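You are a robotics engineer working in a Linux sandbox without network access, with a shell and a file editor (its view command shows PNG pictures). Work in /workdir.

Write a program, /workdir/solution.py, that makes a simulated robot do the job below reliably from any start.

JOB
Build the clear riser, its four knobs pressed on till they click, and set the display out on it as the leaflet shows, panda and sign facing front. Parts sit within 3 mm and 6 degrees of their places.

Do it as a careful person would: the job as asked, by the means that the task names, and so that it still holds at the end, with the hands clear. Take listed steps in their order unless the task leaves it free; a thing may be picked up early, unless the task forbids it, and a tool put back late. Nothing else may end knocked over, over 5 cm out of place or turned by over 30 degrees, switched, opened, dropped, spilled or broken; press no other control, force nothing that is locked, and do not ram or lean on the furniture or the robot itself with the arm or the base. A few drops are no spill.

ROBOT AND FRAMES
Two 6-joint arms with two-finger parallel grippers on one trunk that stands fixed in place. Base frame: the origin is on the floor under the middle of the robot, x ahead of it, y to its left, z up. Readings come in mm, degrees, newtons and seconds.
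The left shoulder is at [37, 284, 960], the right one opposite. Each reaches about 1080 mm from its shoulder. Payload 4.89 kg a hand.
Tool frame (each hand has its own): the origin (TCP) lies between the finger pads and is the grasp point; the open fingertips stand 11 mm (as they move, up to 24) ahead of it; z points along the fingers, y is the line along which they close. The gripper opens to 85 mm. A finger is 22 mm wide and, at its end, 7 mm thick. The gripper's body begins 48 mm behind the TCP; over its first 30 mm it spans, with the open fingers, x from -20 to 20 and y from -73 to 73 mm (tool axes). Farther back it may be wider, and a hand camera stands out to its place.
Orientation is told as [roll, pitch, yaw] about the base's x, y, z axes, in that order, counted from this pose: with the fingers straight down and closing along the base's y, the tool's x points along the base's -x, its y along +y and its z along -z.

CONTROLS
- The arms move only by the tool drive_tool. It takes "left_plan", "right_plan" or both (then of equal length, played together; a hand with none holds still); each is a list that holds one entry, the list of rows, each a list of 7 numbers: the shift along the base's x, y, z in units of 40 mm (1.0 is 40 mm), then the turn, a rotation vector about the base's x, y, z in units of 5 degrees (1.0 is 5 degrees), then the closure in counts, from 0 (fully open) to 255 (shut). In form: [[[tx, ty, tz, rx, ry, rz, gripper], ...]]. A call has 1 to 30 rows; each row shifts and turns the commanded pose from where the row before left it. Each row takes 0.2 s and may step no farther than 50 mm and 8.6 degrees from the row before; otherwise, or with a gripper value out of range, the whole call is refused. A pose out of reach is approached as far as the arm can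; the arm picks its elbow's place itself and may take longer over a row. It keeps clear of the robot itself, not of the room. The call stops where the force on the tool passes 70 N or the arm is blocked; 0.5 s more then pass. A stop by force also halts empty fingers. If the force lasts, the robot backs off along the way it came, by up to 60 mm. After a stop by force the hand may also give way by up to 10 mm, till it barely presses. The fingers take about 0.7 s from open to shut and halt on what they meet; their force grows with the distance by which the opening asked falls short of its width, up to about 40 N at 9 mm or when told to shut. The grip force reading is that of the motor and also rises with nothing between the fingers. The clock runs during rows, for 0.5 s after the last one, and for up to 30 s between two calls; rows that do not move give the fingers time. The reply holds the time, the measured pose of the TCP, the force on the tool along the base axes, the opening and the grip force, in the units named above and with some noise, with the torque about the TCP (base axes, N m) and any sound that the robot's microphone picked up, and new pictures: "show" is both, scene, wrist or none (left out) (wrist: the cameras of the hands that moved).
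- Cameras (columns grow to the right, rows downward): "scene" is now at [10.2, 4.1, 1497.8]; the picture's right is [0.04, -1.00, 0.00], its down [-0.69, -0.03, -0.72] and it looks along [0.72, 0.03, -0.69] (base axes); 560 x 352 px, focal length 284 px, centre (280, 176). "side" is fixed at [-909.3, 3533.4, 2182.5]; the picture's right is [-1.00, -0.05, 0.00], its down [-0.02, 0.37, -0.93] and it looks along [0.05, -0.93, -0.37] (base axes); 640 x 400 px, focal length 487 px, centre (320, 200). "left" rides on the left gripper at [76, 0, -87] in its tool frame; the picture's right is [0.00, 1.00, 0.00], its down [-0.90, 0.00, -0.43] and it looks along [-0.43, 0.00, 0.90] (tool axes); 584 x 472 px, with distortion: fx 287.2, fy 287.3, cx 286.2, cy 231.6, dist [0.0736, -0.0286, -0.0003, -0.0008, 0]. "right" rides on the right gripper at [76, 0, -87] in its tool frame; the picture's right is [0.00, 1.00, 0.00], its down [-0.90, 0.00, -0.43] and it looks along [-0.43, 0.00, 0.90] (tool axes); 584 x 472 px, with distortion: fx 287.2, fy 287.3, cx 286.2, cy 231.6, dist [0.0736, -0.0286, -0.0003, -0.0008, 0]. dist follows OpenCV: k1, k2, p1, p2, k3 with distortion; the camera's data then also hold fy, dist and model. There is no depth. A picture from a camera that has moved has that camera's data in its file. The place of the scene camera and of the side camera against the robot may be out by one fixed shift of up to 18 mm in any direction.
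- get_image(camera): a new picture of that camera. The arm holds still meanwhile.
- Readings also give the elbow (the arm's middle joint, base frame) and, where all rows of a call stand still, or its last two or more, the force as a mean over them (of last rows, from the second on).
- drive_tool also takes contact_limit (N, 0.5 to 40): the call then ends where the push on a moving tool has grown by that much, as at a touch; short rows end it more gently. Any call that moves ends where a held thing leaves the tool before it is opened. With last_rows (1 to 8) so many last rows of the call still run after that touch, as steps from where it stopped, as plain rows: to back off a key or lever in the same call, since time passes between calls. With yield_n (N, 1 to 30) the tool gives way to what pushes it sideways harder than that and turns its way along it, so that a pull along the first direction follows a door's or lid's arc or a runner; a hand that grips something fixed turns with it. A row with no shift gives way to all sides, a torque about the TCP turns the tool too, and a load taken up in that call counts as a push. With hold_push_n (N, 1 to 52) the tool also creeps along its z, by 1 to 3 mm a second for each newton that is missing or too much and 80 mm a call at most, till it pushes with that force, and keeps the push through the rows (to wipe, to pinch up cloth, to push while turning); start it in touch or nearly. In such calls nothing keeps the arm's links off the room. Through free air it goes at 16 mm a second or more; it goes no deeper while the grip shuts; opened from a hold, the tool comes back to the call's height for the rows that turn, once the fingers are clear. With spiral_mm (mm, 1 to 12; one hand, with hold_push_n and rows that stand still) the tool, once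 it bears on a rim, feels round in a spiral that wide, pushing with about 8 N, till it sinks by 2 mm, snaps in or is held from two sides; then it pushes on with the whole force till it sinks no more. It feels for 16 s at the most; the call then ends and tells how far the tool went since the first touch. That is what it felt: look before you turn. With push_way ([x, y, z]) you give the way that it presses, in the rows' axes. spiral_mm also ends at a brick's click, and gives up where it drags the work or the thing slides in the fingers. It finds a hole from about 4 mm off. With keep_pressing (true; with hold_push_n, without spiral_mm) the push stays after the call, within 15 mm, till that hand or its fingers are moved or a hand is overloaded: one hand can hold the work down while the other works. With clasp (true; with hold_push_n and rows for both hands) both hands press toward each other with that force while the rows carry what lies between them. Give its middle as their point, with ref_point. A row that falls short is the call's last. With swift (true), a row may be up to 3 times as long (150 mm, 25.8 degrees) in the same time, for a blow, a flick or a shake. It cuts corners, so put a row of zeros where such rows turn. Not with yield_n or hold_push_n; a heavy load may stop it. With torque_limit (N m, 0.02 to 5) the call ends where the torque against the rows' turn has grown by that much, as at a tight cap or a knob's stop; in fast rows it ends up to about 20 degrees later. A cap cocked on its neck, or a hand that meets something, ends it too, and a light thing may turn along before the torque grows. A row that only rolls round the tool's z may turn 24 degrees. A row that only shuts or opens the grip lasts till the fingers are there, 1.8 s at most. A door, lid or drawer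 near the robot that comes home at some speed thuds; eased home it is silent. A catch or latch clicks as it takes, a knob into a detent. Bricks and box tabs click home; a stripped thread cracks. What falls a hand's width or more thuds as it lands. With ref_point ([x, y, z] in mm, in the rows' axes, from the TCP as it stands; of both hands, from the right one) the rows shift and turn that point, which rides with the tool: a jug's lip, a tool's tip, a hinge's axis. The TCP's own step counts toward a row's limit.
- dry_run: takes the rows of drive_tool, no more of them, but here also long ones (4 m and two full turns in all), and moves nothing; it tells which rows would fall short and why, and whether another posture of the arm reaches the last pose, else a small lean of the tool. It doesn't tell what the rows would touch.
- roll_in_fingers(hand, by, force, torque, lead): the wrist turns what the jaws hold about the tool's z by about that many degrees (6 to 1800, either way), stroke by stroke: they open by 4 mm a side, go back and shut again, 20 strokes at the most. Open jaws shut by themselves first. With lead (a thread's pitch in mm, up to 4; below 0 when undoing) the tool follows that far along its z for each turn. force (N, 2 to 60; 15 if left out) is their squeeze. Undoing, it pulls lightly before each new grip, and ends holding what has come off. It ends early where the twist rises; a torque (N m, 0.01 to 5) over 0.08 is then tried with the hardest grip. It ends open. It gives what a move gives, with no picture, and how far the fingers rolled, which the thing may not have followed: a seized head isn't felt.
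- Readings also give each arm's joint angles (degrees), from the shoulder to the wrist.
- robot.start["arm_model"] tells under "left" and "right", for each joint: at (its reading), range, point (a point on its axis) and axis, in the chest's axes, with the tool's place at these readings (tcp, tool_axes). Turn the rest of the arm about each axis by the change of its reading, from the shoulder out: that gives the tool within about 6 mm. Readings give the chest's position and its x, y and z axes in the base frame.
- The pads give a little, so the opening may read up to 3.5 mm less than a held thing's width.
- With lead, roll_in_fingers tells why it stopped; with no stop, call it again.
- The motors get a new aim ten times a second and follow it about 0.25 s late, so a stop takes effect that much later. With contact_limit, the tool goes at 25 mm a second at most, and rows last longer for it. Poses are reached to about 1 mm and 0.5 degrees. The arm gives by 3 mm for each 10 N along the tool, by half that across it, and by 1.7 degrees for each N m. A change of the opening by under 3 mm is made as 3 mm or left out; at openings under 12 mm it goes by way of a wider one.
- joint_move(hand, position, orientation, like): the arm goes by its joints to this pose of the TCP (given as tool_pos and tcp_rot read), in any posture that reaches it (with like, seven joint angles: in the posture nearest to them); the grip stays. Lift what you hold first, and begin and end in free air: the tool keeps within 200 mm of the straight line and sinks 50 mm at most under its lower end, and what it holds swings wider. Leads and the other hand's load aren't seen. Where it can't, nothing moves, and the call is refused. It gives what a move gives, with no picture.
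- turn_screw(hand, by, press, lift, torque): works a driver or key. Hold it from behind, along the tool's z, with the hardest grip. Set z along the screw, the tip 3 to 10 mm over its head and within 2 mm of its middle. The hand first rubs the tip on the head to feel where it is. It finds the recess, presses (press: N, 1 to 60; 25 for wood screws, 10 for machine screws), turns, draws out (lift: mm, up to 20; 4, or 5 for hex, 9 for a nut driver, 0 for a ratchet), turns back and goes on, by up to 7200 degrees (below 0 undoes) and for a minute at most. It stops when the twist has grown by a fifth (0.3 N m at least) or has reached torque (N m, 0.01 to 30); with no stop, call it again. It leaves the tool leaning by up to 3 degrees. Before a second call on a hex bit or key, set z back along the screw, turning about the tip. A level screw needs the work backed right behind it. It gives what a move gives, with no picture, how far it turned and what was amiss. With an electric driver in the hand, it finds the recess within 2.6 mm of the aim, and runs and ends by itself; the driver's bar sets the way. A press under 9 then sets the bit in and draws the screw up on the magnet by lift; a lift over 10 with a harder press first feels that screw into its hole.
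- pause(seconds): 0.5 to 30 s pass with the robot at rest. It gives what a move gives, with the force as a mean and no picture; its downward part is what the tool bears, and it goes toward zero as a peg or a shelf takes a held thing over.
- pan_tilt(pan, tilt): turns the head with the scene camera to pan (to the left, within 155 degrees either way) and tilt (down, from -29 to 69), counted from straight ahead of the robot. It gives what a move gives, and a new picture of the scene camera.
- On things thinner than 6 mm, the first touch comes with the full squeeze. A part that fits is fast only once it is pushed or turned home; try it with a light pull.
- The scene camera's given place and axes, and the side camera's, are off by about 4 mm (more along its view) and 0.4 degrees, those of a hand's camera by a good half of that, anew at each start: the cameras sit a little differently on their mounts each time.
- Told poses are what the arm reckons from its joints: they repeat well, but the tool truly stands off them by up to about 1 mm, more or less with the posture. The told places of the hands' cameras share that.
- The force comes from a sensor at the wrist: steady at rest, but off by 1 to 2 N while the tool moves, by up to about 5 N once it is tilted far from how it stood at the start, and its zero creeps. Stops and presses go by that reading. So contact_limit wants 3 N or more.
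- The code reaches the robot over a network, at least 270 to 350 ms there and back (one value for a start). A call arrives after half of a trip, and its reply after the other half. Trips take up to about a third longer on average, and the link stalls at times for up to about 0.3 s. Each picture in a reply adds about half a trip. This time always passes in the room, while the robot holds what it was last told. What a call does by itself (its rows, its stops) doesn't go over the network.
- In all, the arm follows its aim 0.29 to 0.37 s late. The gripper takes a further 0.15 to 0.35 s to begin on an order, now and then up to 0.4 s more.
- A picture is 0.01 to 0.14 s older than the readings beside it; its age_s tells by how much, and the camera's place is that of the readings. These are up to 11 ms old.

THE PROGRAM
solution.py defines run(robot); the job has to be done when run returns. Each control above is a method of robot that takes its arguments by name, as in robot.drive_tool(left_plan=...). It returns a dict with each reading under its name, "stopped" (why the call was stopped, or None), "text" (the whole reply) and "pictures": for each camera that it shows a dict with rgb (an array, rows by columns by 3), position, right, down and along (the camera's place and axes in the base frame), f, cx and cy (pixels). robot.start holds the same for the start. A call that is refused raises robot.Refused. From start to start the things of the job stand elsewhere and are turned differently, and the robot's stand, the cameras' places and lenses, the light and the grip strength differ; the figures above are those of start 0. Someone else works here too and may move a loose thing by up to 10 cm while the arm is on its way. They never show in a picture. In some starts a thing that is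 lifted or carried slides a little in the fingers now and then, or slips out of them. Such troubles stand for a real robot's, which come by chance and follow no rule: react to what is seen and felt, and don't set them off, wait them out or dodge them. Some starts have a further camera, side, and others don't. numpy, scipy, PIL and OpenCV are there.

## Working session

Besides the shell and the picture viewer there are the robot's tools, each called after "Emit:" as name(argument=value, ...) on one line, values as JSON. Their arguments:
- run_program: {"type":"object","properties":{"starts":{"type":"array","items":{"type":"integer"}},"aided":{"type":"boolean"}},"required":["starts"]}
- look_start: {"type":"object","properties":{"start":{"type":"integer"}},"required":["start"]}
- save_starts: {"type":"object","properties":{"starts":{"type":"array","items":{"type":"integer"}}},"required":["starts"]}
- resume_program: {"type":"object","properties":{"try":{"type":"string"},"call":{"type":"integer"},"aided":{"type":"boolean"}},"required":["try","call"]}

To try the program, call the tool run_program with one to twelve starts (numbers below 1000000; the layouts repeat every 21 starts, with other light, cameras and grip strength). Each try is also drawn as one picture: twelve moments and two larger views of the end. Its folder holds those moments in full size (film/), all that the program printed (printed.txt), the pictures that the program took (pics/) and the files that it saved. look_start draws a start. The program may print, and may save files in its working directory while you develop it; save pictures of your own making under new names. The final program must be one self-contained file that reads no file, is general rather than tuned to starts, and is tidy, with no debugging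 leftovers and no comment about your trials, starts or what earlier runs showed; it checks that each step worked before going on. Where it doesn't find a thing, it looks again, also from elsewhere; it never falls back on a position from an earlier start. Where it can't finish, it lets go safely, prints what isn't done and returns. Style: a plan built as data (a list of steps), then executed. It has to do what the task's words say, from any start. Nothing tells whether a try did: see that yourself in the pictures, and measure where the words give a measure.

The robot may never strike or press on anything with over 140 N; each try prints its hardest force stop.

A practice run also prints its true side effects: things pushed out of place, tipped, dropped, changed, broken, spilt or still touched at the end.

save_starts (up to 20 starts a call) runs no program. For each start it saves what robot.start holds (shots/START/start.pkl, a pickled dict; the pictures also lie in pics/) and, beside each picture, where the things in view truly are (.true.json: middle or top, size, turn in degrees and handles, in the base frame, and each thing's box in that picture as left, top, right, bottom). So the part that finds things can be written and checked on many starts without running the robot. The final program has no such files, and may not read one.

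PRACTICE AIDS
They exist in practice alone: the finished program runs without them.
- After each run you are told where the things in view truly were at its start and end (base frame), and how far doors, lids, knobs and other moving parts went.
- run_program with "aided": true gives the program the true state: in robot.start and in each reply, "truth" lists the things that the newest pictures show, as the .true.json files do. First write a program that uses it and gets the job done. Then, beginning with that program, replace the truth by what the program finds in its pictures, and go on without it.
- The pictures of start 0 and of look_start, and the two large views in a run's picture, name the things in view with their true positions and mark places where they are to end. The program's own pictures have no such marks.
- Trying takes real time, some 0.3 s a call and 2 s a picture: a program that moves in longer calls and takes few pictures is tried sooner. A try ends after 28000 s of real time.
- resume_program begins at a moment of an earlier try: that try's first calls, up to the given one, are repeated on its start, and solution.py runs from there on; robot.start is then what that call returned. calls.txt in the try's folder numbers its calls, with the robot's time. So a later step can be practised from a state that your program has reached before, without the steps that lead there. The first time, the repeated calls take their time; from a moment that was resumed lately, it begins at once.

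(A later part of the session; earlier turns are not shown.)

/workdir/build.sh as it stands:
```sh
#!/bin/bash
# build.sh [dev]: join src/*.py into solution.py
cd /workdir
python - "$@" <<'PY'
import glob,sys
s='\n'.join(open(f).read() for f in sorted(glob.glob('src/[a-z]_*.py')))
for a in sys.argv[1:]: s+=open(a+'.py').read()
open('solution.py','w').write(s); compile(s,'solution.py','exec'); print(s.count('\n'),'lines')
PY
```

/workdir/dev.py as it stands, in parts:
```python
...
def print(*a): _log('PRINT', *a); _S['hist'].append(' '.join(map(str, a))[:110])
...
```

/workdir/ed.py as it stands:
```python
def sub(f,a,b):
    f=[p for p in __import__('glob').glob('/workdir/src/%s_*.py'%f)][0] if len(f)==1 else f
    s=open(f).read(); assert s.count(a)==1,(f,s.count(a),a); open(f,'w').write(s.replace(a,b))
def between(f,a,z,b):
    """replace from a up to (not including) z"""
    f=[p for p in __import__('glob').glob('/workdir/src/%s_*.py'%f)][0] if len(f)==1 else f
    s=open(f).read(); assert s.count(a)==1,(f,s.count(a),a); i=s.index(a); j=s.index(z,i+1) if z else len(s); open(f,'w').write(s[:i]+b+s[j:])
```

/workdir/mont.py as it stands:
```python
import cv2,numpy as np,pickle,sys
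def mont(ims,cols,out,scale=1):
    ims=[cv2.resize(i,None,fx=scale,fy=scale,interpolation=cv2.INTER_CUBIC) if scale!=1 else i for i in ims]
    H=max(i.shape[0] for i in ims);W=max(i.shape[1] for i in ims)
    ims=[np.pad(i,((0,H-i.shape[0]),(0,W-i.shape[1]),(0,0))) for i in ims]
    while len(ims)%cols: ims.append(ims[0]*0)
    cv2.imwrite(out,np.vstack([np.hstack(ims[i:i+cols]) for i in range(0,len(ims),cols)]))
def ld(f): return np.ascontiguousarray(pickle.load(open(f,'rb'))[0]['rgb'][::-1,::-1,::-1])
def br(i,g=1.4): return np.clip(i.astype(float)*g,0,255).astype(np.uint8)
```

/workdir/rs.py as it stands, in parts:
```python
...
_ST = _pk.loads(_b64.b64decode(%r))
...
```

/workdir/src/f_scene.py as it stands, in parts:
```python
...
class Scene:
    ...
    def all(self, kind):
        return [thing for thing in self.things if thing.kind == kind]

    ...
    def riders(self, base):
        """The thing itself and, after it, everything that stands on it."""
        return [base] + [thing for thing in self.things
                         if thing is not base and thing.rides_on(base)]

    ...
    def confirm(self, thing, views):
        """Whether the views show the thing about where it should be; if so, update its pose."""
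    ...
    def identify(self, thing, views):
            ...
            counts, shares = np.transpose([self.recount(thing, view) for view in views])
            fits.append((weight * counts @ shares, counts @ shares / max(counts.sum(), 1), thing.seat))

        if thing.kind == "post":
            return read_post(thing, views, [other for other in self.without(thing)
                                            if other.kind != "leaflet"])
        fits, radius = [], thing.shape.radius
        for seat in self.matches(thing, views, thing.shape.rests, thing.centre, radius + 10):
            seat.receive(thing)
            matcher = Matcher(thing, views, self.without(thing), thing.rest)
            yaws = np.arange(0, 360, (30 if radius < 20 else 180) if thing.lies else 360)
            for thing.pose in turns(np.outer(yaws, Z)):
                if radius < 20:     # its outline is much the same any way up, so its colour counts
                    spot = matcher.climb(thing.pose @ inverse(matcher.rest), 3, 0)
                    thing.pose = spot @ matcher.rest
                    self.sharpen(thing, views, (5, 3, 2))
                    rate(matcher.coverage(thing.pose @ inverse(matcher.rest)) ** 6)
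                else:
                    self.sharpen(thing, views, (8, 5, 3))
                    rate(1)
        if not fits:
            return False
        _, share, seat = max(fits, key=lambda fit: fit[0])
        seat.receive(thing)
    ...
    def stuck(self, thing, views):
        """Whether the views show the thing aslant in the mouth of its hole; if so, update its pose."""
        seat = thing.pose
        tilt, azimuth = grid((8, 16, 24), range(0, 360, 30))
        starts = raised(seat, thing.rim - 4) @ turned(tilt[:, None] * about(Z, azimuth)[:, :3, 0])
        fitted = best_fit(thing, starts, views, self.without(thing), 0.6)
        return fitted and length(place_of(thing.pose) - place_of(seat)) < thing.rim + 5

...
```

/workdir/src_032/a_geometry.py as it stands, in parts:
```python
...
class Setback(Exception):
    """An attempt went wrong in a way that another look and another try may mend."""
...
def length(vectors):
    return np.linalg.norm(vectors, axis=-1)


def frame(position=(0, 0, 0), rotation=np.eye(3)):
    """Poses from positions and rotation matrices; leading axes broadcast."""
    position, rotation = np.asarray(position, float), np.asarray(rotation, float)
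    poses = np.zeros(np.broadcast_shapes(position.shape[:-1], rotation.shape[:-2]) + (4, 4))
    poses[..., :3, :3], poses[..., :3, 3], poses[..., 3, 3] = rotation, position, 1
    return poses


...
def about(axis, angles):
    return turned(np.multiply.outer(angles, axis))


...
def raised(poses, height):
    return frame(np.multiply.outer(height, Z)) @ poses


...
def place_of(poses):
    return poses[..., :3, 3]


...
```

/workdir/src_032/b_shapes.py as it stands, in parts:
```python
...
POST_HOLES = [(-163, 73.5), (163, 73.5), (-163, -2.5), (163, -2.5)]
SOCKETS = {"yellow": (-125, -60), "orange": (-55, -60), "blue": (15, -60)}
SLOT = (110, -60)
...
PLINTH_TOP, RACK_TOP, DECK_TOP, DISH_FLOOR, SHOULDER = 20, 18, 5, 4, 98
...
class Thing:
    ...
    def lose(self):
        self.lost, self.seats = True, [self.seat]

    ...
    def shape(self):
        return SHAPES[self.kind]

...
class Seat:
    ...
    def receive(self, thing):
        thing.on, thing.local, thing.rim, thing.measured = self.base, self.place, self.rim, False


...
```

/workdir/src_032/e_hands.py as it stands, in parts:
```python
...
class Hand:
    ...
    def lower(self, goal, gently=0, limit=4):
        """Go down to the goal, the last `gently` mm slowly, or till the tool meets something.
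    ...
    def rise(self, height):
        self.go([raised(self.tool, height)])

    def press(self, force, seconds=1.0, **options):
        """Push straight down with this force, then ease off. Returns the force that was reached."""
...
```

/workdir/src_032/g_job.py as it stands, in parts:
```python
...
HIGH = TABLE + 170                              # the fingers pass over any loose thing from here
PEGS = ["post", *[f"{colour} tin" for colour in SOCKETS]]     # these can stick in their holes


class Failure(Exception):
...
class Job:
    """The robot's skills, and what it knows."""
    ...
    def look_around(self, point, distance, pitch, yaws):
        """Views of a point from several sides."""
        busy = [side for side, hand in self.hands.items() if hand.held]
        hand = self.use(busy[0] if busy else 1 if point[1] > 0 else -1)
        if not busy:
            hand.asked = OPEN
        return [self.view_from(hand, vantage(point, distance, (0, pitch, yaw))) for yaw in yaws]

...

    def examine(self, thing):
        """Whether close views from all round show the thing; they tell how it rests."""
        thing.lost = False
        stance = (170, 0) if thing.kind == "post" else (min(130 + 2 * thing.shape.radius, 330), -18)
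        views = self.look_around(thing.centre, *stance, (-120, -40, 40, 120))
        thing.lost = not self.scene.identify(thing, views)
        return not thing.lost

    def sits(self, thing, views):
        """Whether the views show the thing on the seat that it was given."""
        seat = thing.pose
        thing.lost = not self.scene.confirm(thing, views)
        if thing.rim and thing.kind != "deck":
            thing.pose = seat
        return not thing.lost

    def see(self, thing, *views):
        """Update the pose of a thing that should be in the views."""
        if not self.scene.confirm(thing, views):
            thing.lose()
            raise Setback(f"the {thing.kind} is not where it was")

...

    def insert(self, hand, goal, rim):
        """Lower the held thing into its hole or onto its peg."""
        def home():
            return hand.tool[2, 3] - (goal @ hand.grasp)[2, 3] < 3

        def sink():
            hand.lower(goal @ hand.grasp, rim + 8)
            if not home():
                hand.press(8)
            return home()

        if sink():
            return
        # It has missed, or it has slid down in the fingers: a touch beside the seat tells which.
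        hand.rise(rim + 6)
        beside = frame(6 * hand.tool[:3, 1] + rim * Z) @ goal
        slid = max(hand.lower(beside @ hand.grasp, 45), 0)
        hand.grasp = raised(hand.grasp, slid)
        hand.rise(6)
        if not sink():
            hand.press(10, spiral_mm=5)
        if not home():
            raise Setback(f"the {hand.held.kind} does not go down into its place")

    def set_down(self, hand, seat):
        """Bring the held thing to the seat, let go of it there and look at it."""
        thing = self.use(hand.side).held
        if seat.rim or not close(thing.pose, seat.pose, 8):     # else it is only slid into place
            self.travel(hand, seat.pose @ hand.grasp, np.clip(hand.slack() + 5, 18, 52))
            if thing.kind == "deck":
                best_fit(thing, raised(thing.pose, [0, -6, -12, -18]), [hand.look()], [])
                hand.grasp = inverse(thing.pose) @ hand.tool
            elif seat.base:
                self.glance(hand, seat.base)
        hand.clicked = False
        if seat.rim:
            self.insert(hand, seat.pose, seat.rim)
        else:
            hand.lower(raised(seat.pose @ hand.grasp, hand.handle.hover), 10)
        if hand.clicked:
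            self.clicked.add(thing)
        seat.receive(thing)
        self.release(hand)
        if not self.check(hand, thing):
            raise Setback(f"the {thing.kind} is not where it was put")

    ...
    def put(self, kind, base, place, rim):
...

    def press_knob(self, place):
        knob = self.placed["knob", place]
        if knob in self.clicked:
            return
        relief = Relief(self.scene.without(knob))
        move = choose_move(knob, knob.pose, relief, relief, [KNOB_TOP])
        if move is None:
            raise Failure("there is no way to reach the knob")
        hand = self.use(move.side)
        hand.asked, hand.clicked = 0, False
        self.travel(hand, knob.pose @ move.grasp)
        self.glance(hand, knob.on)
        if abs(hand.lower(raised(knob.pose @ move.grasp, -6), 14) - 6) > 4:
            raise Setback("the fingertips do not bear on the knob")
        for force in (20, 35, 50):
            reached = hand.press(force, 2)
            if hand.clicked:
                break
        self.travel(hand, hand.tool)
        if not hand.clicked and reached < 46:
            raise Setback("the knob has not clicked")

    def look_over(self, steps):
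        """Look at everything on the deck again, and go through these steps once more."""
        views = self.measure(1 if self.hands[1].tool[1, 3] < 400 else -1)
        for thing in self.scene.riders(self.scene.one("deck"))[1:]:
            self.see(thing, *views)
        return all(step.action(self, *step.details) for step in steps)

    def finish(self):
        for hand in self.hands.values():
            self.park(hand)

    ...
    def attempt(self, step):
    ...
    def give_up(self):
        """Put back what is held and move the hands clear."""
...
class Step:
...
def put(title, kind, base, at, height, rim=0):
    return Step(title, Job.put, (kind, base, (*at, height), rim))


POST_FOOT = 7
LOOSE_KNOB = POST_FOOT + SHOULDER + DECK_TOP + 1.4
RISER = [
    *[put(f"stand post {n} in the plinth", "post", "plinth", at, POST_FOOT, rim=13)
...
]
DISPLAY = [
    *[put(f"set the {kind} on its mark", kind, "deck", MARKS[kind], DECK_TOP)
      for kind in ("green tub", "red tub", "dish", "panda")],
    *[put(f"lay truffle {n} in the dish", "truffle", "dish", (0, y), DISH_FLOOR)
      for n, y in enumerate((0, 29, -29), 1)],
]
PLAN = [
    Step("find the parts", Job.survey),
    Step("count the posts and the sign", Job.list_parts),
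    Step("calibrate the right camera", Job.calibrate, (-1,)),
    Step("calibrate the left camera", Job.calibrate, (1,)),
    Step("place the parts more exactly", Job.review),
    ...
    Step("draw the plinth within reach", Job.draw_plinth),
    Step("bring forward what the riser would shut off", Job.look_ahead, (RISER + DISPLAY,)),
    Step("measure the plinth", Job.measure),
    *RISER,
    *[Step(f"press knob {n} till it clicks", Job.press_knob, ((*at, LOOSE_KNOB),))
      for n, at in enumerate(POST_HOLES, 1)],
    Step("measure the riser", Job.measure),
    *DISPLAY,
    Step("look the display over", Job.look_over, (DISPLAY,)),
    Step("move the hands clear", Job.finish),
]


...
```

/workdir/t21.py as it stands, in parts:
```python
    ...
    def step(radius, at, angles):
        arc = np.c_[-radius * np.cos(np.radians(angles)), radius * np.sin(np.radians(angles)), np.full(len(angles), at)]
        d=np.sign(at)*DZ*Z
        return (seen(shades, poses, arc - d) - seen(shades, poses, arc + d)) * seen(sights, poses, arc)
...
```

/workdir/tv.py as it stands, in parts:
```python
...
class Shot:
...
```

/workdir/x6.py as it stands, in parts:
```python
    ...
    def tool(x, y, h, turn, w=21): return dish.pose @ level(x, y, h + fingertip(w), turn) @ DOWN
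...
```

```bash
cd /workdir && sed -n 126,130p runs/033_start112/calls.txt | cut -c1-600; ls runs/033_start112/pics | head -3; cat > t61.py <<'EOF'
"""how the placed things fit in the two views of the ends"""
from tv import *
from multiprocessing import Pool
import collections
def one(d):
    out=[]; F=sorted(glob.glob(d+'/p*look_at_ends*.pkl'))
    for a,b in zip(F,F[1:]):
        if int(b.split('/p')[1][:3])-int(a.split('/p')[1][:3])!=1: continue
        S=[Shot(a),Shot(b)]; s=S[1]; sc=s.scene; V=[x.view for x in S]
        if S[0].step!=s.step or s.step.startswith('measure the pl'): continue
        deck=sc.one('deck'); stage='pre' if not deck.on else 'deck' if 'lay' in s.step else 'riser' if 'measure' in s.step else 'end'
        if stage=='deck': continue
        pl=sc.one('plinth'); sc.confirm(pl,V)
        for t in sc.riders(pl)[1:]:
            if not t.rim or t.kind=='deck': continue
            p0=t.pose; rec=[]; f=sc.sharpen
            sc.sharpen=lambda *a:(rec.append(f(*a)),rec[-1])[1]
            t.measured=True; ok=sc.confirm(t,V); sc.sharpen=f; sh=length(place_of(t.pose)-place_of(p0)); t.pose=p0
            out.append((d[5:],a.split('/p')[1][:3],stage,t.kind,tuple(t.local[:2,3].round()),ok,*rec[0],sh))
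    return out
with Pool(2) as p: R=sum(p.map(one,sorted(sum([glob.glob(f'runs/{r}_start*') for r in sys.argv[1:]],[]))),[])
pickle.dump(R,open('v/t61.pkl','wb'))
G=collections.defaultdict(list)
for r in R: G[r[2],r[3],r[4]].append(r)
for k in sorted(G):
    v=np.array([r[5:] for r in G[k]],float); print(k[0],k[1],[int(x) for x in k[2]],len(v),'bad',int((v[:,0]==0).sum()),'n',np.percentile(v[:,1],[0,10,50]),'share',(100*np.percentile(v[:,2],[0,10,50])).round(),'shift',np.percentile(v[:,3],[50,90,100]))
print([r for r in R if r[0]=='033_start112' and r[3]=='post'])
EOF
time python t61.py 029 032 033
```

```text
126 358.9 s get_image
127 360.8 s drive_tool
128 365.4 s drive_tool
129 367.4 s drive_tool
130 368.8 s drive_tool
000_left.json
000_left.png
000_right.json
pre blue tin [15, -60] 36 bad 0 n [61.  68.5 74.5] share [48. 54. 60.] shift [1.1 1.7 2.1]
pre orange tin [-55, -60] 36 bad 0 n [41. 51. 57.] share [39. 48. 55.] shift [1.  1.5 2.1]
pre post [-163, -3] 15 bad 0 n [64.  74.4 79. ] share [81. 83. 87.] shift [1.  1.4 1.4]
pre post [-163, -2] 21 bad 0 n [72. 73. 83.] share [77. 79. 86.] shift [0.7 1.1 1.3]
pre post [-163, 73] 10 bad 0 n [16.  18.7 29.5] share [54. 67. 72.] shift [0.7 2.1 5.3]
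pre post [-163, 74] 26 bad 2 n [ 9.  15.5 21. ] share [38. 55. 69.] shift [0.8 1.4 2.1]
pre post [163, -3] 17 bad 0 n [60. 68. 77.] share [71. 76. 85.] shift [0.7 1.2 1.3]
pre post [163, -2] 19 bad 0 n [60.  63.6 74. ] share [65. 71. 81.] shift [0.7 1.  1.2]
pre post [163, 73] 14 bad 6 n [ 9.   9.  14.5] share [39. 42. 54.] shift [0.3 0.9 1.2]
pre post [163, 74] 22 bad 7 n [ 5.   8.1 14.5] share [33. 38. 55.] shift [0.6 1.  1.6]
pre sign [110, -60] 36 bad 0 n [49. 52. 55.] share [78. 81. 87.] shift [0.9 1.8 2.6]
pre yellow tin [-125, -60] 36 bad 0 n [36. 39. 41.] share [77. 85. 89.] shift [0.7 1.1 1.4]
riser blue tin [15, -60] 35 bad 0 n [35.  41.4 48. ] share [65. 80. 89.] shift [1.3 2.1 2.3]
riser knob [-163, -3] 12 bad 0 n [17. 17. 18.] share [85. 89. 94.] shift [0.6 0.9 1.4]
riser knob [-163, -2] 23 bad 0 n [17. 18. 19.] share [73. 86. 95.] shift [0.5 0.9 1.1]
riser knob [-163, 73] 10 bad 0 n [18.  21.6 26. ] share [53. 60. 87.] shift [1.  1.4 1.8]
riser knob [-163, 74] 25 bad 0 n [23.  23.4 26. ] share [73. 80. 93.] shift [0.9 1.3 2. ]
riser knob [163, -3] 14 bad 0 n [16.  17.  18.5] share [89. 90. 95.] shift [0.6 1.1 1.6]
riser knob [163, -2] 21 bad 0 n [16. 17. 18.] share [89. 94. 95.] shift [0.7 1.  1.4]
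riser knob [163, 73] 11 bad 0 n [16. 18. 21.] share [80. 90. 96.] shift [0.8 2.1 2.2]
riser knob [163, 74] 24 bad 0 n [18.  20.  21.5] share [ 86.  95. 100.] shift [0.7 1.1 1.4]
riser orange tin [-55, -60] 35 bad 2 n [27.  30.4 35. ] share [42. 50. 61.] shift [0.9 1.6 2. ]
riser post [-163, -3] 13 bad 0 n [34.  36.6 44. ] share [72. 74. 77.] shift [0.6 1.2 1.3]
riser post [-163, -2] 22 bad 0 n [34.  36.4 50. ] share [68. 70. 80.] shift [0.4 0.8 1.1]
riser post [-163, 73] 9 bad 0 n [35.  40.6 43. ] share [53. 56. 64.] shift [0.7 0.9 1. ]
riser post [-163, 74] 26 bad 2 n [33.  37.5 46.5] share [45. 53. 64.] shift [0.6 0.8 1. ]
riser post [163, -3] 13 bad 11 n [12.  14.2 19. ] share [29. 30. 38.] shift [0.  0.3 0.5]
riser post [163, -2] 22 bad 16 n [12.  16.1 20. ] share [31. 32. 41.] shift [0.  0.5 1.3]
riser post [163, 73] 12 bad 4 n [32.  34.1 40.5] share [45. 45. 55.] shift [0.2 0.5 0.5]
riser post [163, 74] 23 bad 2 n [34.  38.2 42. ] share [49. 54. 60.] shift [0.3 0.7 0.8]
riser sign [110, -60] 35 bad 24 n [1. 2. 5.] share [29. 59. 86.] shift [0.  1.1 2.5]
riser yellow tin [-125, -60] 35 bad 0 n [32.  35.8 43. ] share [53. 63. 75.] shift [1.3 1.8 2.1]
[('033_start112', '053', 'pre', 'post', (np.float64(-163.0), np.float64(74.0)), np.False_, np.int64(9), np.float64(0.375), np.float64(5.684341886080802e-14)), ('033_start112', '053', 'pre', 'post', (np.float64(163.0), np.float64(73.0)), np.True_, np.int64(18), np.float64(0.6206896551724138), np.float64(0.3801267481415048)), ('033_start112', '053', 'pre', 'post', (np.float64(-163.0), np.float64(-2.0)), np.True_, np.int64(88), np.float64(0.8301886792452831), np.float64(0.9918407012662097)), ('033_start112', '053', 'pre', 'post', (np.float64(163.0), np.float64(-2.0)), np.True_, np.int64(67), np.float64(0.7613636363636364),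 np.float64(0.7596852523598203))]
real	0m26.130s
user	0m46.430s
sys	0m0.191s
```

```bash
cd /workdir && python - <<'EOF'
from ed import *
between('g','    def insert(self, hand, goal, rim):','    def set_down(self','''    def insert(self, hand, goal, rim):
        """Lower the held thing into its hole or onto its peg, feeling round for it if need be."""
        def height():
            return hand.tool[2, 3] - (goal @ hand.grasp)[2, 3]

        def sink(offset):
            hand.lower(frame(offset) @ goal @ hand.grasp, rim + 8)
            if height() > 3 and hand.press(8) < 5 and height() > 1:     # it is on its way in
                hand.lower(raised(hand.tool, -height()), rim)
            return height() < 3

        if sink(FEELERS[0]):
            return
        # It has missed, or it has slid down in the fingers: a touch beside the seat tells which.
        hand.rise(rim + 6)
        beside = frame(6 * hand.tool[:3, 1] + rim * Z) @ goal
        slid = max(hand.lower(beside @ hand.grasp, 45), 0)
        hand.grasp = raised(hand.grasp, slid)
        for offset in FEELERS:
            hand.rise(max(rim - height(), 0) + 5)
            if sink(offset):
                return
        hand.press(10, spiral_mm=5)
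        if height() > 3:
            raise Setback(f"the {hand.held.kind} does not go down into its place")

''')
sub('g','''these can stick in their holes
''','''these can stick in their holes
FEELERS = [0 * X, *1.4 * about(Z, [0, 120, 240, 60, 180, 300])[:, :3, 0]]   # aims around a hole
''')
sub('g','''                seat.receive(thing)
                views = self.look_around(thing.centre, 190 + thing.shape.radius / 2, -15, (-50, 50))
                if thing.on:
                    self.see(thing.on, *views)
                if self.sits(thing, views) or thing.kind in PEGS and self.scene.stuck(thing, views):
                    thing.lost = False
                    return
''','''                seat.receive(thing)
                if self.inspect(thing):
                    return
''')
sub('g','''    def examine(self, thing):''','''    def inspect(self, thing):
        """Whether close views show the thing on its seat, or aslant in the mouth of it."""
        views = self.look_around(thing.centre, 190 + thing.shape.radius / 2, -15, (-50, 50))
        if thing.on:
            self.see(thing.on, *views)
        if not self.sits(thing, views) and thing.kind in PEGS:
            thing.lost = not self.scene.stuck(thing, views)
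        return not thing.lost

    def examine(self, thing):''')
sub('g','''    def press_knob(self, place):
        knob = self.placed["knob", place]
        if knob in self.clicked:
            return
''','''    def press_knob(self, kind, base, place, rim):
        if not self.put(kind, base, place, rim):
            return False
        knob = self.placed[kind, place]
        if knob in self.clicked:
            return True
''')
sub('g','''            raise Setback("the fingertips do not bear on the knob")''','''            knob.lose()
            raise Setback("the fingertips do not bear on the knob")''')
sub('g','''            raise Setback("the knob has not clicked")
''','''            raise Setback("the knob has not clicked")
        return True

    def check_posts(self, steps):
        """Look at the posts again, for a jolt may unseat one, and put right any that need it."""
        for post in self.scene.all("post"):
            seat = post.seat
            if not self.inspect(post):
                post.seats = [seat]
                raise Setback("a post has left its hole")
        return all(step.action(self, *step.details) for step in steps)
''')
between('g','RISER = [','DISPLAY = [','''POSTS = [put(f"stand post {n} in the plinth", "post", "plinth", at, POST_FOOT, rim=13)
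         for n, at in enumerate(POST_HOLES, 1)]
FRONT_ROW = [
    put("stand the sign in its slot", "sign", "plinth", SLOT, PLINTH_TOP, rim=12),
    *[put(f"set the {colour} tin in its socket", f"{colour} tin", "plinth", at, 6, rim=14)
      for colour, at in SOCKETS.items()],
]
DECK = put("lay the deck on the posts", "deck", "plinth", (0, 35.5), POST_FOOT + SHOULDER, rim=15)
KNOBS = [put(f"set knob {n} on its post", "knob", "plinth", at, LOOSE_KNOB, rim=8.5)
         for n, at in enumerate(POST_HOLES, 1)]
''')
between('g','    Step("bring forward','    Step("measure the riser"','''    Step("bring forward what the riser would shut off", Job.look_ahead,
         (POSTS + FRONT_ROW + [DECK] + KNOBS + DISPLAY,)),
    Step("measure the plinth", Job.measure),
    *POSTS,
    *FRONT_ROW,
    Step("check that the posts stand straight", Job.check_posts, (POSTS,)),
    DECK,
    *KNOBS,
    *[Step(f"press knob {n} till it clicks", Job.press_knob, step.details)
      for n, step in enumerate(KNOBS, 1)],
''')
EOF
cat rs.py; grep -n "RISER" *.py | grep -v solution | head; ls x*.py; cat drop.py | head -40
```

```text
"""rs.py RUN PICTURE [extra ...]: dev build that restores the job's state of that picture; prints the call to resume at"""
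import sys,glob,pickle,base64,os,re
run,n=sys.argv[1],int(sys.argv[2]); f=glob.glob(f'/workdir/runs/{run}/p{n:03d}_*.pkl')[0]
d=pickle.load(open(f,'rb'))
st={k:d.get(k) for k in ('things','sides','held','grasp','step','placed','handle','asked','lenses','clicked')}; st['hand']=f[-5]
os.system('./build.sh dev')
open('solution.py','a').write('''
import base64 as _b64
_ST = _pk.loads(_b64.b64decode(%r))
def _restore(robot):
    robot.start = robot.pause(seconds=0.5); job = Job(robot); _S['job'] = job; job.scene.sides = _ST['sides']
    T = job.scene.things = [Thing(k, p, lost=l) for k, p, o, r, l, pl in _ST['things']]
    at = lambda i: None if i is None else T[i]
    for t, e in zip(T, _ST['things']):
        t.attach(at(e[2]))
        if e[5]: t.rim, t.measured, t.seats = *e[5][:2], [Seat(at(b), p, r) for b, p, r in e[5][2]]
        elif t.on: t.rim = {'post': 13, 'sign': 12, 'deck': 15, 'knob': 8.5}.get(t.kind, 14 * ('tin' in t.kind))
    for h in job.hands.values():
        h.lens.error, h.lens.grey = _ST['lenses'][h.name[0]]; h.asked = h.opening
        if h.name[0] == _ST['hand'] and _ST['held'] is not None:
            h.held, h.grasp, h.asked, h.handle = T[_ST['held']], _ST['grasp'], _ST['asked'], Handle(**_ST['handle'])
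    job.placed = {k: T[i] for k, i in (_ST['placed'] or {}).items()}; job.clicked = {T[i] for i in _ST['clicked'] or []}
    return job
def _extra(job, robot): pass
def _run(robot):
    job = _restore(robot)
    if _extra(job, robot): return
    for step in PLAN[[s.title for s in PLAN].index(_ST['step']):]:
        try: job.attempt(step)
        except Failure as f: job.give_up(); print('Stopped', f); return
    print('done')
'''%base64.b64encode(pickle.dumps(st)).decode()+''.join(open(a+'.py').read() for a in sys.argv[3:]))
print('resume at call',d['call'],d['step'])
x1.py
x2.py
x3.py
x4.py
x5.py
x6.py
x7.py
x8.py
x9.py

# ---- test only: fumble on purpose, to practise the recovery; carry on after a failure
_FUMBLED = set(); _rng = np.random.default_rng(int(_time.time() * 1000) % 100000 + _os.getpid()); _S['budget'] = 1700
_FUMBLE = dict(post=.15, sign=.7, tin=.35, deck=.15, knob=.3, tub=.45, dish=.6, panda=.7, truffle=.35)
_go = Hand.go
def _fumble(hand, poses, stride=30):
    t = hand.held
    if t and np.all(stride == 20) and t not in _FUMBLED:
        _FUMBLED.add(t)
        if _rng.random() < _FUMBLE.get(t.kind.split()[-1], 0):
            rows = hand.rows(poses, stride); k = int(min(_rng.integers(1, 12), len(rows) - 4)); c = lambda w: int(np.clip(round((OPEN - w) / 0.335), 0, 255))
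            plan = [[*map(float, r), c(hand.asked if i < k else hand.opening + 8)] for i, r in enumerate(rows[:k + 5])]
            hand.note(hand.robot.drive_tool(**{hand.name + '_plan': [plan]})); _log('FUMBLE', t.kind, 'row', k, place_of(t.pose))
            hand.play([np.zeros(6)] * 4)
    _go(hand, poses, stride)
Hand.go = _fumble
def _run(robot):
    job = Job(robot)
    for step in PLAN:
        try: job.attempt(step)
        except RuntimeError: raise
        except Exception as f:
            print('FAILED', step.title, repr(f)[:70])
            if not isinstance(f, Failure): _log(_tb.format_exc()[-700:])
            job.give_up(); job.scene.things = [t for t in job.scene.things if not (t.lost and t.kind in PORTABLE)]
            if 'post' in step.title and 'knob' not in step.title: return
```

```bash
cd /workdir && python - <<'EOF'
from ed import *
sub('g','''        for post in self.scene.all("post"):
            seat = post.seat
            if not self.inspect(post):
                post.seats = [seat]
                raise Setback("a post has left its hole")
''','''        if not all(self.inspect(post) for post in self.scene.all("post")):
            raise Setback("a post has left its hole")
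''')
EOF
cat > x10.py <<'EOF'

def _extra(job, robot):
    for step in PLAN[[s.title for s in PLAN].index(_ST['step']):]:
        try: job.attempt(step)
        except Failure as f: job.give_up(); print('Stopped', f); return True
        if step.title.startswith('press knob 4'): return True
EOF
python rs.py 033_start112 52 x10
```

```text
2161 lines
resume at call 208 set the blue tin in its socket
```

Emit:
resume_program(try="033_start112", call=208, aided=true)

```text
start 112: the program ran to its end; ended at 1043 s after 175 calls; force stops 0; side effects: none; picture: runs/034_start112/film.png
truly, at the start (base frame, mm): riser plinth middle [865.0, -21.0, 756.0], turned -91.0 degrees; riser post middle [902.0, 451.0, 801.0], turned -87.0 degrees; riser post middle [904.0, 403.0, 801.0], turned -87.0 degrees; riser post middle [907.0, 355.0, 801.0], turned -87.0 degrees; riser post middle [909.0, 307.0, 801.0], turned -87.0 degrees; clear riser deck middle [678.0, 46.0, 755.0], turned -94.0 degrees; small cocoa tub middle [788.0, -397.0, 784.0], turned -48.0 degrees; small cocoa tub middle [656.0, -419.0, 784.0], turned -171.0 degrees; panda ornament middle [871.0, -351.0, 780.0], turned 104.0 degrees; oblong sweet dish middle [1058.0, -297.0, 750.0], turned 175.0 degrees; foil truffle middle [943.0, -277.0, 750.0], turned -143.0 degrees; foil truffle middle [1013.0, -386.0, 750.0], turned -180.0 degrees; foil truffle middle [912.0, -417.0, 750.0], turned -93.0 degrees; roast sample tin middle [694.0, 343.0, 771.0], turned 82.0 degrees; roast sample tin middle [696.0, 276.0, 771.0], turned -31.0 degrees; roast sample tin middle [807.0, 493.0, 771.0], turned -12.0 degrees
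truly, at the end (base frame, mm): riser plinth middle [802.0, 19.0, 756.0], turned -89.0 degrees; riser post middle [801.0, -144.0, 804.0], turned -131.0 degrees; riser post middle [797.0, 182.0, 803.0], turned -105.0 degrees; riser post middle [877.0, -143.0, 803.0], turned -135.0 degrees; riser post middle [873.0, 183.0, 803.0], turned -107.0 degrees; clear riser deck middle [836.0, 20.0, 860.0], turned -89.0 degrees; small cocoa tub middle [788.0, -397.0, 784.0], turned -48.0 degrees; small cocoa tub middle [656.0, -419.0, 784.0], turned -171.0 degrees; panda ornament middle [871.0, -351.0, 780.0], turned 104.0 degrees; oblong sweet dish middle [1058.0, -297.0, 750.0], turned 175.0 degrees; foil truffle middle [943.0, -277.0, 750.0], turned -143.0 degrees; foil truffle middle [1013.0, -386.0, 750.0], turned -180.0 degrees; roast sample tin middle [742.0, 143.0, 777.0], turned 22.0 degrees; roast sample tin middle [742.0, 73.0, 777.0], turned -46.0 degrees; roast sample tin middle [742.0, 2.0, 777.0], turned -56.0 degrees; cocoa sign middle [743.0, -92.0, 790.0], turned -89.0 degrees
0 setbacks; ['check that the posts stand straight: a post has left its hole; trying again']
```

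```bash
cd /workdir && cut -c1-190 runs/034_start112/log.txt | grep -v "refine post" | head -120; grep -c "refine post" runs/034_start112/log.txt
```

```text
 580.6 STEP set the blue tin in its socket call 1
 580.6 STEP check that the posts stand straight call 1
 583.8   #2 l 10 d [104.9 212.5  55.2] g 0  -> [845.5, 215.3, 909.4] F [-1.4, 0.5, 1.2] w 85.3 0.1 
 583.8   look p001_inspect_l 
 589.0   #4 l 18 d [ -0.6 -69.4  -4.6] g 0  -> [845.5, 146.8, 905.6] F [0.0, 1.0, 0.2] w 85.3 0.1 
 589.0   look p002_inspect_l 
 589.0   confirm plinth True n 568 share 0.49 like 0.95 [801.   18.2 740. ] -89.4 err [-1.1 -0.8  0. ] yaw -0.4 tilt 0.0/0
 589.0   confirm post False n 63 share 0.26 like -0.04 [872.7 182.  747. ] 90.6 err [ -9.3 -11.   -4.4] yaw 0.0 tilt 0.0/15
 589.0 PRINT check that the posts stand straight: a post has left its hole; trying again
 594.2   #6 l 4 d [0.  0.  4.4] g 0  -> [845.4, 146.9, 909.6] F [0.3, 0.4, 0.2] w 85.3 0.1 
 598.9   #7 l 18 d [-2.  70.1 -4.8] g 0  -> [843.7, 217.3, 905.0] F [-0.1, -0.3, 1.4] w 85.3 0.0 
 598.9   look p003_inspect_l 
 604.2   #9 l 18 d [ -0.3 -70.2  -0.2] g 0  -> [843.5, 147.0, 904.7] F [-0.2, 1.0, 0.5] w 85.3 0.1 
 604.2   look p004_inspect_l 
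 604.2   confirm plinth True n 555 share 0.48 like 0.93 [801.4  18.7 740. ] -89.3 err [-0.7 -0.3  0. ] yaw -0.3 tilt 0.0/0
 604.2   confirm post False n 65 share 0.25 like -0.05 [872.8 182.6 747. ] 90.7 err [ -9.2 -10.4  -4.4] yaw 0.0 tilt 0.0/15
 612.2   #11 l 18 d [ 9.9 80.8  7.5] g 0  -> [854.2, 227.8, 911.8] F [-0.3, 0.3, 1.2] w 85.3 0.1 
 612.2   look p005_inspect_l 
 617.4   #13 l 18 d [ -0.8 -69.9   0.4] g 0  -> [852.6, 157.0, 912.3] F [0.0, 0.5, 1.0] w 85.3 0.0 
 617.4   look p006_inspect_l 
 617.4   confirm plinth True n 610 share 0.57 like 0.96 [800.9  18.6 740. ] -89.4 err [-1.2 -0.4  0. ] yaw -0.4 tilt 0.0/0
 617.4   confirm post True n 150 share 0.61 like 0.07 [872.4 182.  756.4] 77.7 err [ 0.6 -0.2  3. ] yaw 0.0 tilt 15.3/15
 622.7   #15 l 16 d [-222.6  363.   147.7] g 0  -> [630.7, 519.9, 1060.3] F [0.3, 0.2, 0.9] w 85.3 0.1 
 628.1   #16 r 17 d [ 216.   411.2 -147.8] g 0  -> [847.0, -108.0, 912.0] F [-0.2, 0.1, -0.5] w 85.3 0.0 
 628.1   look p007_inspect_r 
 633.4   #18 r 18 d [ -0.2 -70.6  -7.2] g 0  -> [846.9, -179.1, 905.1] F [0.3, 0.5, 0.9] w 85.3 0.1 
 633.4   look p008_inspect_r 
 633.4   confirm plinth True n 566 share 0.50 like 0.94 [802.3  18.8 740. ] -89.5 err [ 0.2 -0.2  0. ] yaw -0.5 tilt 0.0/0
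 633.4   confirm post True n 171 share 0.68 like 0.03 [ 877.3 -143.3  747. ] 30.5 err [ 0.3 -0.3  0.6] yaw 0.0 tilt 0.0/0
 638.6   #20 r 16 d [-216.9 -340.9  154.9] g 0  -> [630.1, -519.1, 1059.5] F [0.0, 0.8, -0.4] w 85.3 0.1 
 642.7   #21 l 15 d [ 138.3 -303.2 -155.5] g 0  -> [768.7, 216.6, 904.8] F [0.0, 0.2, 1.9] w 85.3 0.0 
 642.7   look p009_inspect_l 
 647.9   #23 l 18 d [  0.3 -69.8   0. ] g 0  -> [768.6, 146.8, 905.3] F [0.8, 0.7, 0.7] w 85.3 0.1 
 647.9   look p010_inspect_l 
 647.9   confirm plinth True n 760 share 0.58 like 0.62 [801.2  18.5 740. ] -89.3 err [-0.9 -0.5  0. ] yaw -0.3 tilt 0.0/0
 647.9   confirm post True n 205 share 0.78 like 0.07 [796.4 181.5 747. ] 75.7 err [-0.6 -0.5  0.6] yaw 0.0 tilt 0.0/0
 653.1   #25 l 16 d [-138.6  373.2  154.7] g 0  -> [630.1, 520.3, 1059.5] F [0.6, -0.2, 0.8] w 85.3 0.0 
 657.6   #26 r 17 d [ 141.2  409.5 -154.7] g 0  -> [771.5, -109.2, 905.4] F [-0.3, 0.3, 0.0] w 85.3 0.1 
 657.6   look p011_inspect_r 
 662.8   #28 r 18 d [ -0.2 -70.3  -0.6] g 0  -> [772.2, -179.9, 904.1] F [-0.1, 0.9, 0.7] w 85.3 0.1 
 662.8   look p012_inspect_r 
 662.8   confirm plinth True n 713 share 0.61 like 0.60 [801.8  18.9 740. ] -89.4 err [-0.3 -0.1  0. ] yaw -0.4 tilt 0.0/0
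 662.8   confirm post True n 191 share 0.72 like 0.06 [ 800.3 -144.7  747. ] 45.6 err [ 0.3 -0.7  0.6] yaw -0.0 tilt 0.0/0
 662.8   plan post upright [873.5 182.  756.4] -> [873.7 182.6 747. ] L c0.7 w15 o30 | lean 10 roll 50 spare 39 | lean 5 roll 54 spare 83 0.5s
 668.3   #30 r 15 d [-142.2 -340.1  155.9] g 0  -> [629.6, -519.6, 1059.7] F [-0.4, 0.5, -0.6] w 85.3 0.0 
 674.0   #31 l 20 d [ 256.7 -324.3 -143. ] g 165  -> [886.6, 195.6, 916.6] F [0.1, 0.1, 1.1] w 29.6 0.0 
 674.0   look p013_take_l 
 674.0   confirm plinth True n 216 share 0.57 like 0.97 [801.2  18.2 740. ] -89.4 err [-0.9 -0.8  0. ] yaw -0.4 tilt 0.0/0
 676.2   #33 l 2 d [-0.4 -0.2  0. ] g 165  -> [886.5, 195.7, 916.7] F [-0.1, -0.2, 1.0] w 29.6 0.1 
 681.0   #34 l 19 d [ -0.3  -0.3 -87.5] g 165 {'contact_limit': 6} -> [885.9, 195.6, 828.2] F [0.3, -0.4, 0.9] w 29.6 0.0 
 683.4   #35 l 4 d [0. 0. 0.] g 246  -> [885.8, 195.7, 828.3] F [-0.1, 0.0, 1.0] w 14.8 35.2 
 686.1   #36 l 8 d [-12.9 -14.   58.2] g 246  -> [872.6, 181.5, 887.0] F [0.6, 0.1, 0.4] w 14.8 35.9 
 686.1   look p014_set_down_l held err [-0.1 -0.2  3.2] yaw 0.0 tilt 0.3/1
 686.1   confirm plinth True n 161 share 0.70 like 1.00 [801.   18.3 740. ] -89.4 err [-1.1 -0.7  0. ] yaw -0.4 tilt 0.0/0
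 688.2   #38 l 2 d [0.1 0.2 0. ] g 246  -> [873.6, 181.8, 886.6] F [0.4, 0.2, 0.7] w 14.8 35.6 
 694.2   #39 l 25 d [ -0.9  -0.1 -67.1] g 246 {'contact_limit': 4} -> [872.3, 181.9, 824.3] F [0.5, 0.3, 1.7] w 14.8 35.7 stopped in row 25: TOUCH
 696.5   #40 l 4 d [0. 0. 0.] g 190  -> [872.3, 181.9, 824.4] F [0.5, 0.3, 1.1] w 21.5 0.0 
 698.6   #41 l 5 d [ 0.   0.  86.1] g 190  -> [872.3, 181.9, 910.1] F [1.0, 0.3, 1.0] w 21.5 0.1 
 698.6   look p015_check_l 
 698.6   confirm plinth True n 207 share 0.68 like 1.00 [800.9  18.5 740. ] -89.4 err [-1.2 -0.5  0. ] yaw -0.4 tilt 0.0/0
 698.6   confirm post True n 89 share 0.75 like -0.02 [872.7 182.5 747. ] 75.6 err [-0.3 -0.5  0.6] yaw 0.0 tilt 0.0/0
 705.1   #43 l 18 d [-28.8  35.3  -5.3] g 0  -> [842.9, 216.8, 905.4] F [0.3, -0.1, 2.3] w 85.3 0.0 
 705.1   look p016_inspect_l 
 710.3   #45 l 18 d [  0.6 -69.6  -0.6] g 0  -> [842.5, 147.4, 903.9] F [-0.3, 0.7, 0.8] w 85.3 0.2 
 710.3   look p017_inspect_l 
 710.3   confirm plinth True n 674 share 0.57 like 0.96 [800.9  18.5 740. ] -89.3 err [-1.2 -0.5  0. ] yaw -0.3 tilt 0.0/0
 710.3   confirm post True n 178 share 0.68 like -0.02 [872.3 182.5 747. ] 75.7 err [-0.7 -0.5  0.6] yaw 0.0 tilt 0.0/0
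 715.7   #47 l 17 d [-212.5  372.6  156.1] g 0  -> [631.0, 520.5, 1060.7] F [0.7, -0.3, 0.4] w 85.3 0.1 
 720.4   #48 r 17 d [ 217.3  411.  -154.9] g 0  -> [845.9, -108.9, 905.5] F [-0.3, 0.4, -0.7] w 85.3 0.1 
 720.4   look p018_inspect_r 
 725.7   #50 r 18 d [  1.  -69.7  -0.7] g 0  -> [847.7, -178.6, 904.6] F [0.1, 0.5, 0.9] w 85.3 0.1 
 725.7   look p019_inspect_r 
 725.7   confirm plinth True n 573 share 0.51 like 0.92 [801.9  19.  740. ] -89.4 err [-0.2  0.   0. ] yaw -0.4 tilt 0.0/0
 725.7   confirm post True n 186 share 0.71 like 0.00 [ 877.1 -142.8  747. ] 30.6 err [0.1 0.2 0.6] yaw 0.0 tilt 0.0/0
 730.8   #52 r 16 d [-217.7 -341.4  155.4] g 0  -> [629.6, -519.9, 1059.9] F [-0.4, 0.2, 0.3] w 85.3 0.1 
 734.9   #53 l 15 d [ 137.4 -303.5 -155.9] g 0  -> [768.6, 216.8, 904.9] F [-0.2, 0.5, 1.3] w 85.3 0.1 
 734.9   look p020_inspect_l 
 740.1   #55 l 18 d [ -0.2 -69.8  -0.1] g 0  -> [768.6, 146.5, 904.6] F [-0.1, 1.1, 0.4] w 85.3 0.2 
 740.1   look p021_inspect_l 
 740.1   confirm plinth True n 835 share 0.61 like 0.62 [801.   18.6 740. ] -89.4 err [-1.1 -0.4  0. ] yaw -0.4 tilt 0.0/0
 740.1   confirm post True n 217 share 0.83 like 0.07 [796.4 181.5 747. ] 75.6 err [-0.6 -0.5  0.6] yaw 0.0 tilt 0.0/0
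 745.2   #57 l 16 d [-138.6  373.5  155.4] g 0  -> [629.8, 520.3, 1060.4] F [-0.2, -0.7, 0.8] w 85.3 0.0 
 749.6   #58 r 17 d [ 141.4  410.4 -155.1] g 0  -> [771.2, -109.3, 905.1] F [-0.7, 0.8, -0.4] w 85.3 0.0 
 749.6   look p022_inspect_r 
 754.9   #60 r 18 d [ -0.2 -70.1  -0.3] g 0  -> [771.3, -180.1, 904.8] F [0.3, 0.9, 0.7] w 85.3 0.1 
 754.9   look p023_inspect_r 
 754.9   confirm plinth True n 728 share 0.63 like 0.62 [801.9  18.9 740. ] -89.4 err [-0.2 -0.1  0. ] yaw -0.4 tilt 0.0/0
 754.9   confirm post True n 174 share 0.66 like 0.08 [ 800.3 -144.7  747. ] 45.6 err [ 0.3 -0.7  0.6] yaw -0.0 tilt 0.0/0
 754.9 STEP lay the deck on the posts call 61
 754.9   plan deck upright [618.4  47.1 740. ] -> [837.4  19.2 845. ] L c5.5 w4 o19 | lean 25 roll 103 spare 259 | lean 25 roll 102 spare 34 0.2s
 760.0   #62 r 15 d [-141.3 -339.9  155.2] g 0  -> [630.3, -519.6, 1060.7] F [0.3, 0.0, -0.2] w 85.3 0.1 
 764.0   #63 l 15 d [ 137.4 -391.2 -148.5] g 0  -> [767.4, 128.8, 911.7] F [0.2, 0.1, 1.1] w 85.3 0.2 
 764.0   look p024_look_at_ends_l 
 767.5   #65 l 9 d [   2.  -219.7    0.2] g 0  -> [769.3, -90.7, 911.5] F [0.0, 0.8, 0.5] w 85.3 0.0 
 767.5   look p025_look_at_ends_l 
 767.5   confirm plinth True n 1122 share 0.63 like 0.68 [801.1  18.6 740. ] -89.4 err [-1.  -0.4  0. ] yaw -0.4 tilt 0.0/0
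 773.9   #67 l 18 d [-95.4 140.7 -64.4] g 198  -> [674.6, 49.2, 847.4] F [-0.9, -0.3, 2.3] w 18.8 0.0 
 773.9   look p026_take_l 
 773.9   confirm deck True n 269 share 1.00 like 1.00 [617.5  46.7 740. ] -90.3 err [-0.5 -1.3  0. ] yaw -0.3 tilt 0.0/0
 775.9   #69 l 2 d [-1.6  0.4  0. ] g 198  -> [672.1, 50.1, 847.2] F [-0.2, -0.4, 2.0] w 18.8 0.0 
 780.1   #70 l 16 d [  0.9  -0.5 -74.2] g 198 {'contact_limit': 6} -> [673.5, 49.6, 774.3] F [-0.5, 1.0, 1.7] w 18.8 0.1 
 782.6   #71 l 4 d [0. 0. 0.] g 255  -> [673.6, 49.6, 774.4] F [-0.5, 1.2, 1.4] w 4.1 32.2 
 788.7   #72 l 24 d [218.4 -26.8 141.2] g 255  -> [892.7, 23.2, 915.8] F [-1.2, 0.4, -1.0] w 4.1 32.8 
 788.7   look p027_set_down_l held err [ 0.2 -0.5  0.5] yaw -0.5 tilt 0.1/0
 788.7   refine deck n 312 share 1.00 change [-0.5  0.3 -1.2] [ 0.2 -0.5  0.1] err [-0.5 -0.2 -0.7] yaw -0.5 tilt 0.4/0
 788.7   refine deck n 312 share 1.00 change [-0.5  0.3  4.8] [ 0.2 -0.5  0.1] err [-0.5 -0.2 -0.7] yaw -0.5 tilt 0.4/0
 788.7   refine deck n 312 share 1.00 change [-0.5  0.3 10.8] [ 0.2 -0.5  0.1] err [-0.5 -0.2 -0.7] yaw -0.5 tilt 0.4/0
 788.7   refine deck n 100 share 0.33 change [ 0.3  0.6 11.5] [  1.  -12.    0.7] err [-2.7 -0.2 -6.3] yaw 0.2 tilt 12.0/0
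 791.0   #74 l 2 d [ 0.2 -0.7  0. ] g 255  -> [892.8, 22.9, 915.3] F [-1.1, 0.8, -1.1] w 4.1 33.0 
 796.3   #75 l 20 d [  0.1  -0.4 -37.2] g 255 {'contact_limit': 4} -> [892.1, 22.6, 879.4] F [-0.5, 0.1, 1.4] w 4.1 32.8 stopped in row 20: TOUCH
 798.2   #76 l 4 d [0. 0. 0.] g 221  -> [892.2, 22.6, 879.6] F [-0.2, 0.8, 1.4] w 10.7 0.1 
 800.2   #77 l 4 d [ 0.   0.  47.4] g 221  -> [892.3, 22.5, 926.9] F [-0.8, 1.2, 1.8] w 10.7 0.0 
 804.9   #78 l 18 d [-90.5 106.7  90. ] g 221  -> [801.0, 128.8, 1016.8] F [-0.2, 0.2, 1.0] w 10.7 0.1 
 804.9   look p028_look_at_ends_l 
 808.3   #80 l 9 d [ -11.1 -212.5    0.1] g 221  -> [789.5, -83.4, 1017.2] F [0.2, 0.6, 1.1] w 10.7 0.0 
 808.3   look p029_look_at_ends_l 
 808.3   refine deck n 604 share 0.99 change [-0.   0.   0.5] [-0.2  0.2 -0.1] err [-0.4 -1.   0.5] yaw -0.4 tilt 0.3/0
 808.3   refine deck n 604 share 0.99 change [-0.   0.  -5.5] [-0.2  0.2 -0.1] err [-0.4 -1.   0.5] yaw -0.4 tilt 0.3/0
 808.3   refine deck n 605 share 0.99 change [ -0.    0.  -11.5] [-0.2  0.2 -0.1] err [-0.4 -1.   0.5] yaw -0.4 tilt 0.3/0
 808.3 STEP set knob 1 on its post call 81
72
```

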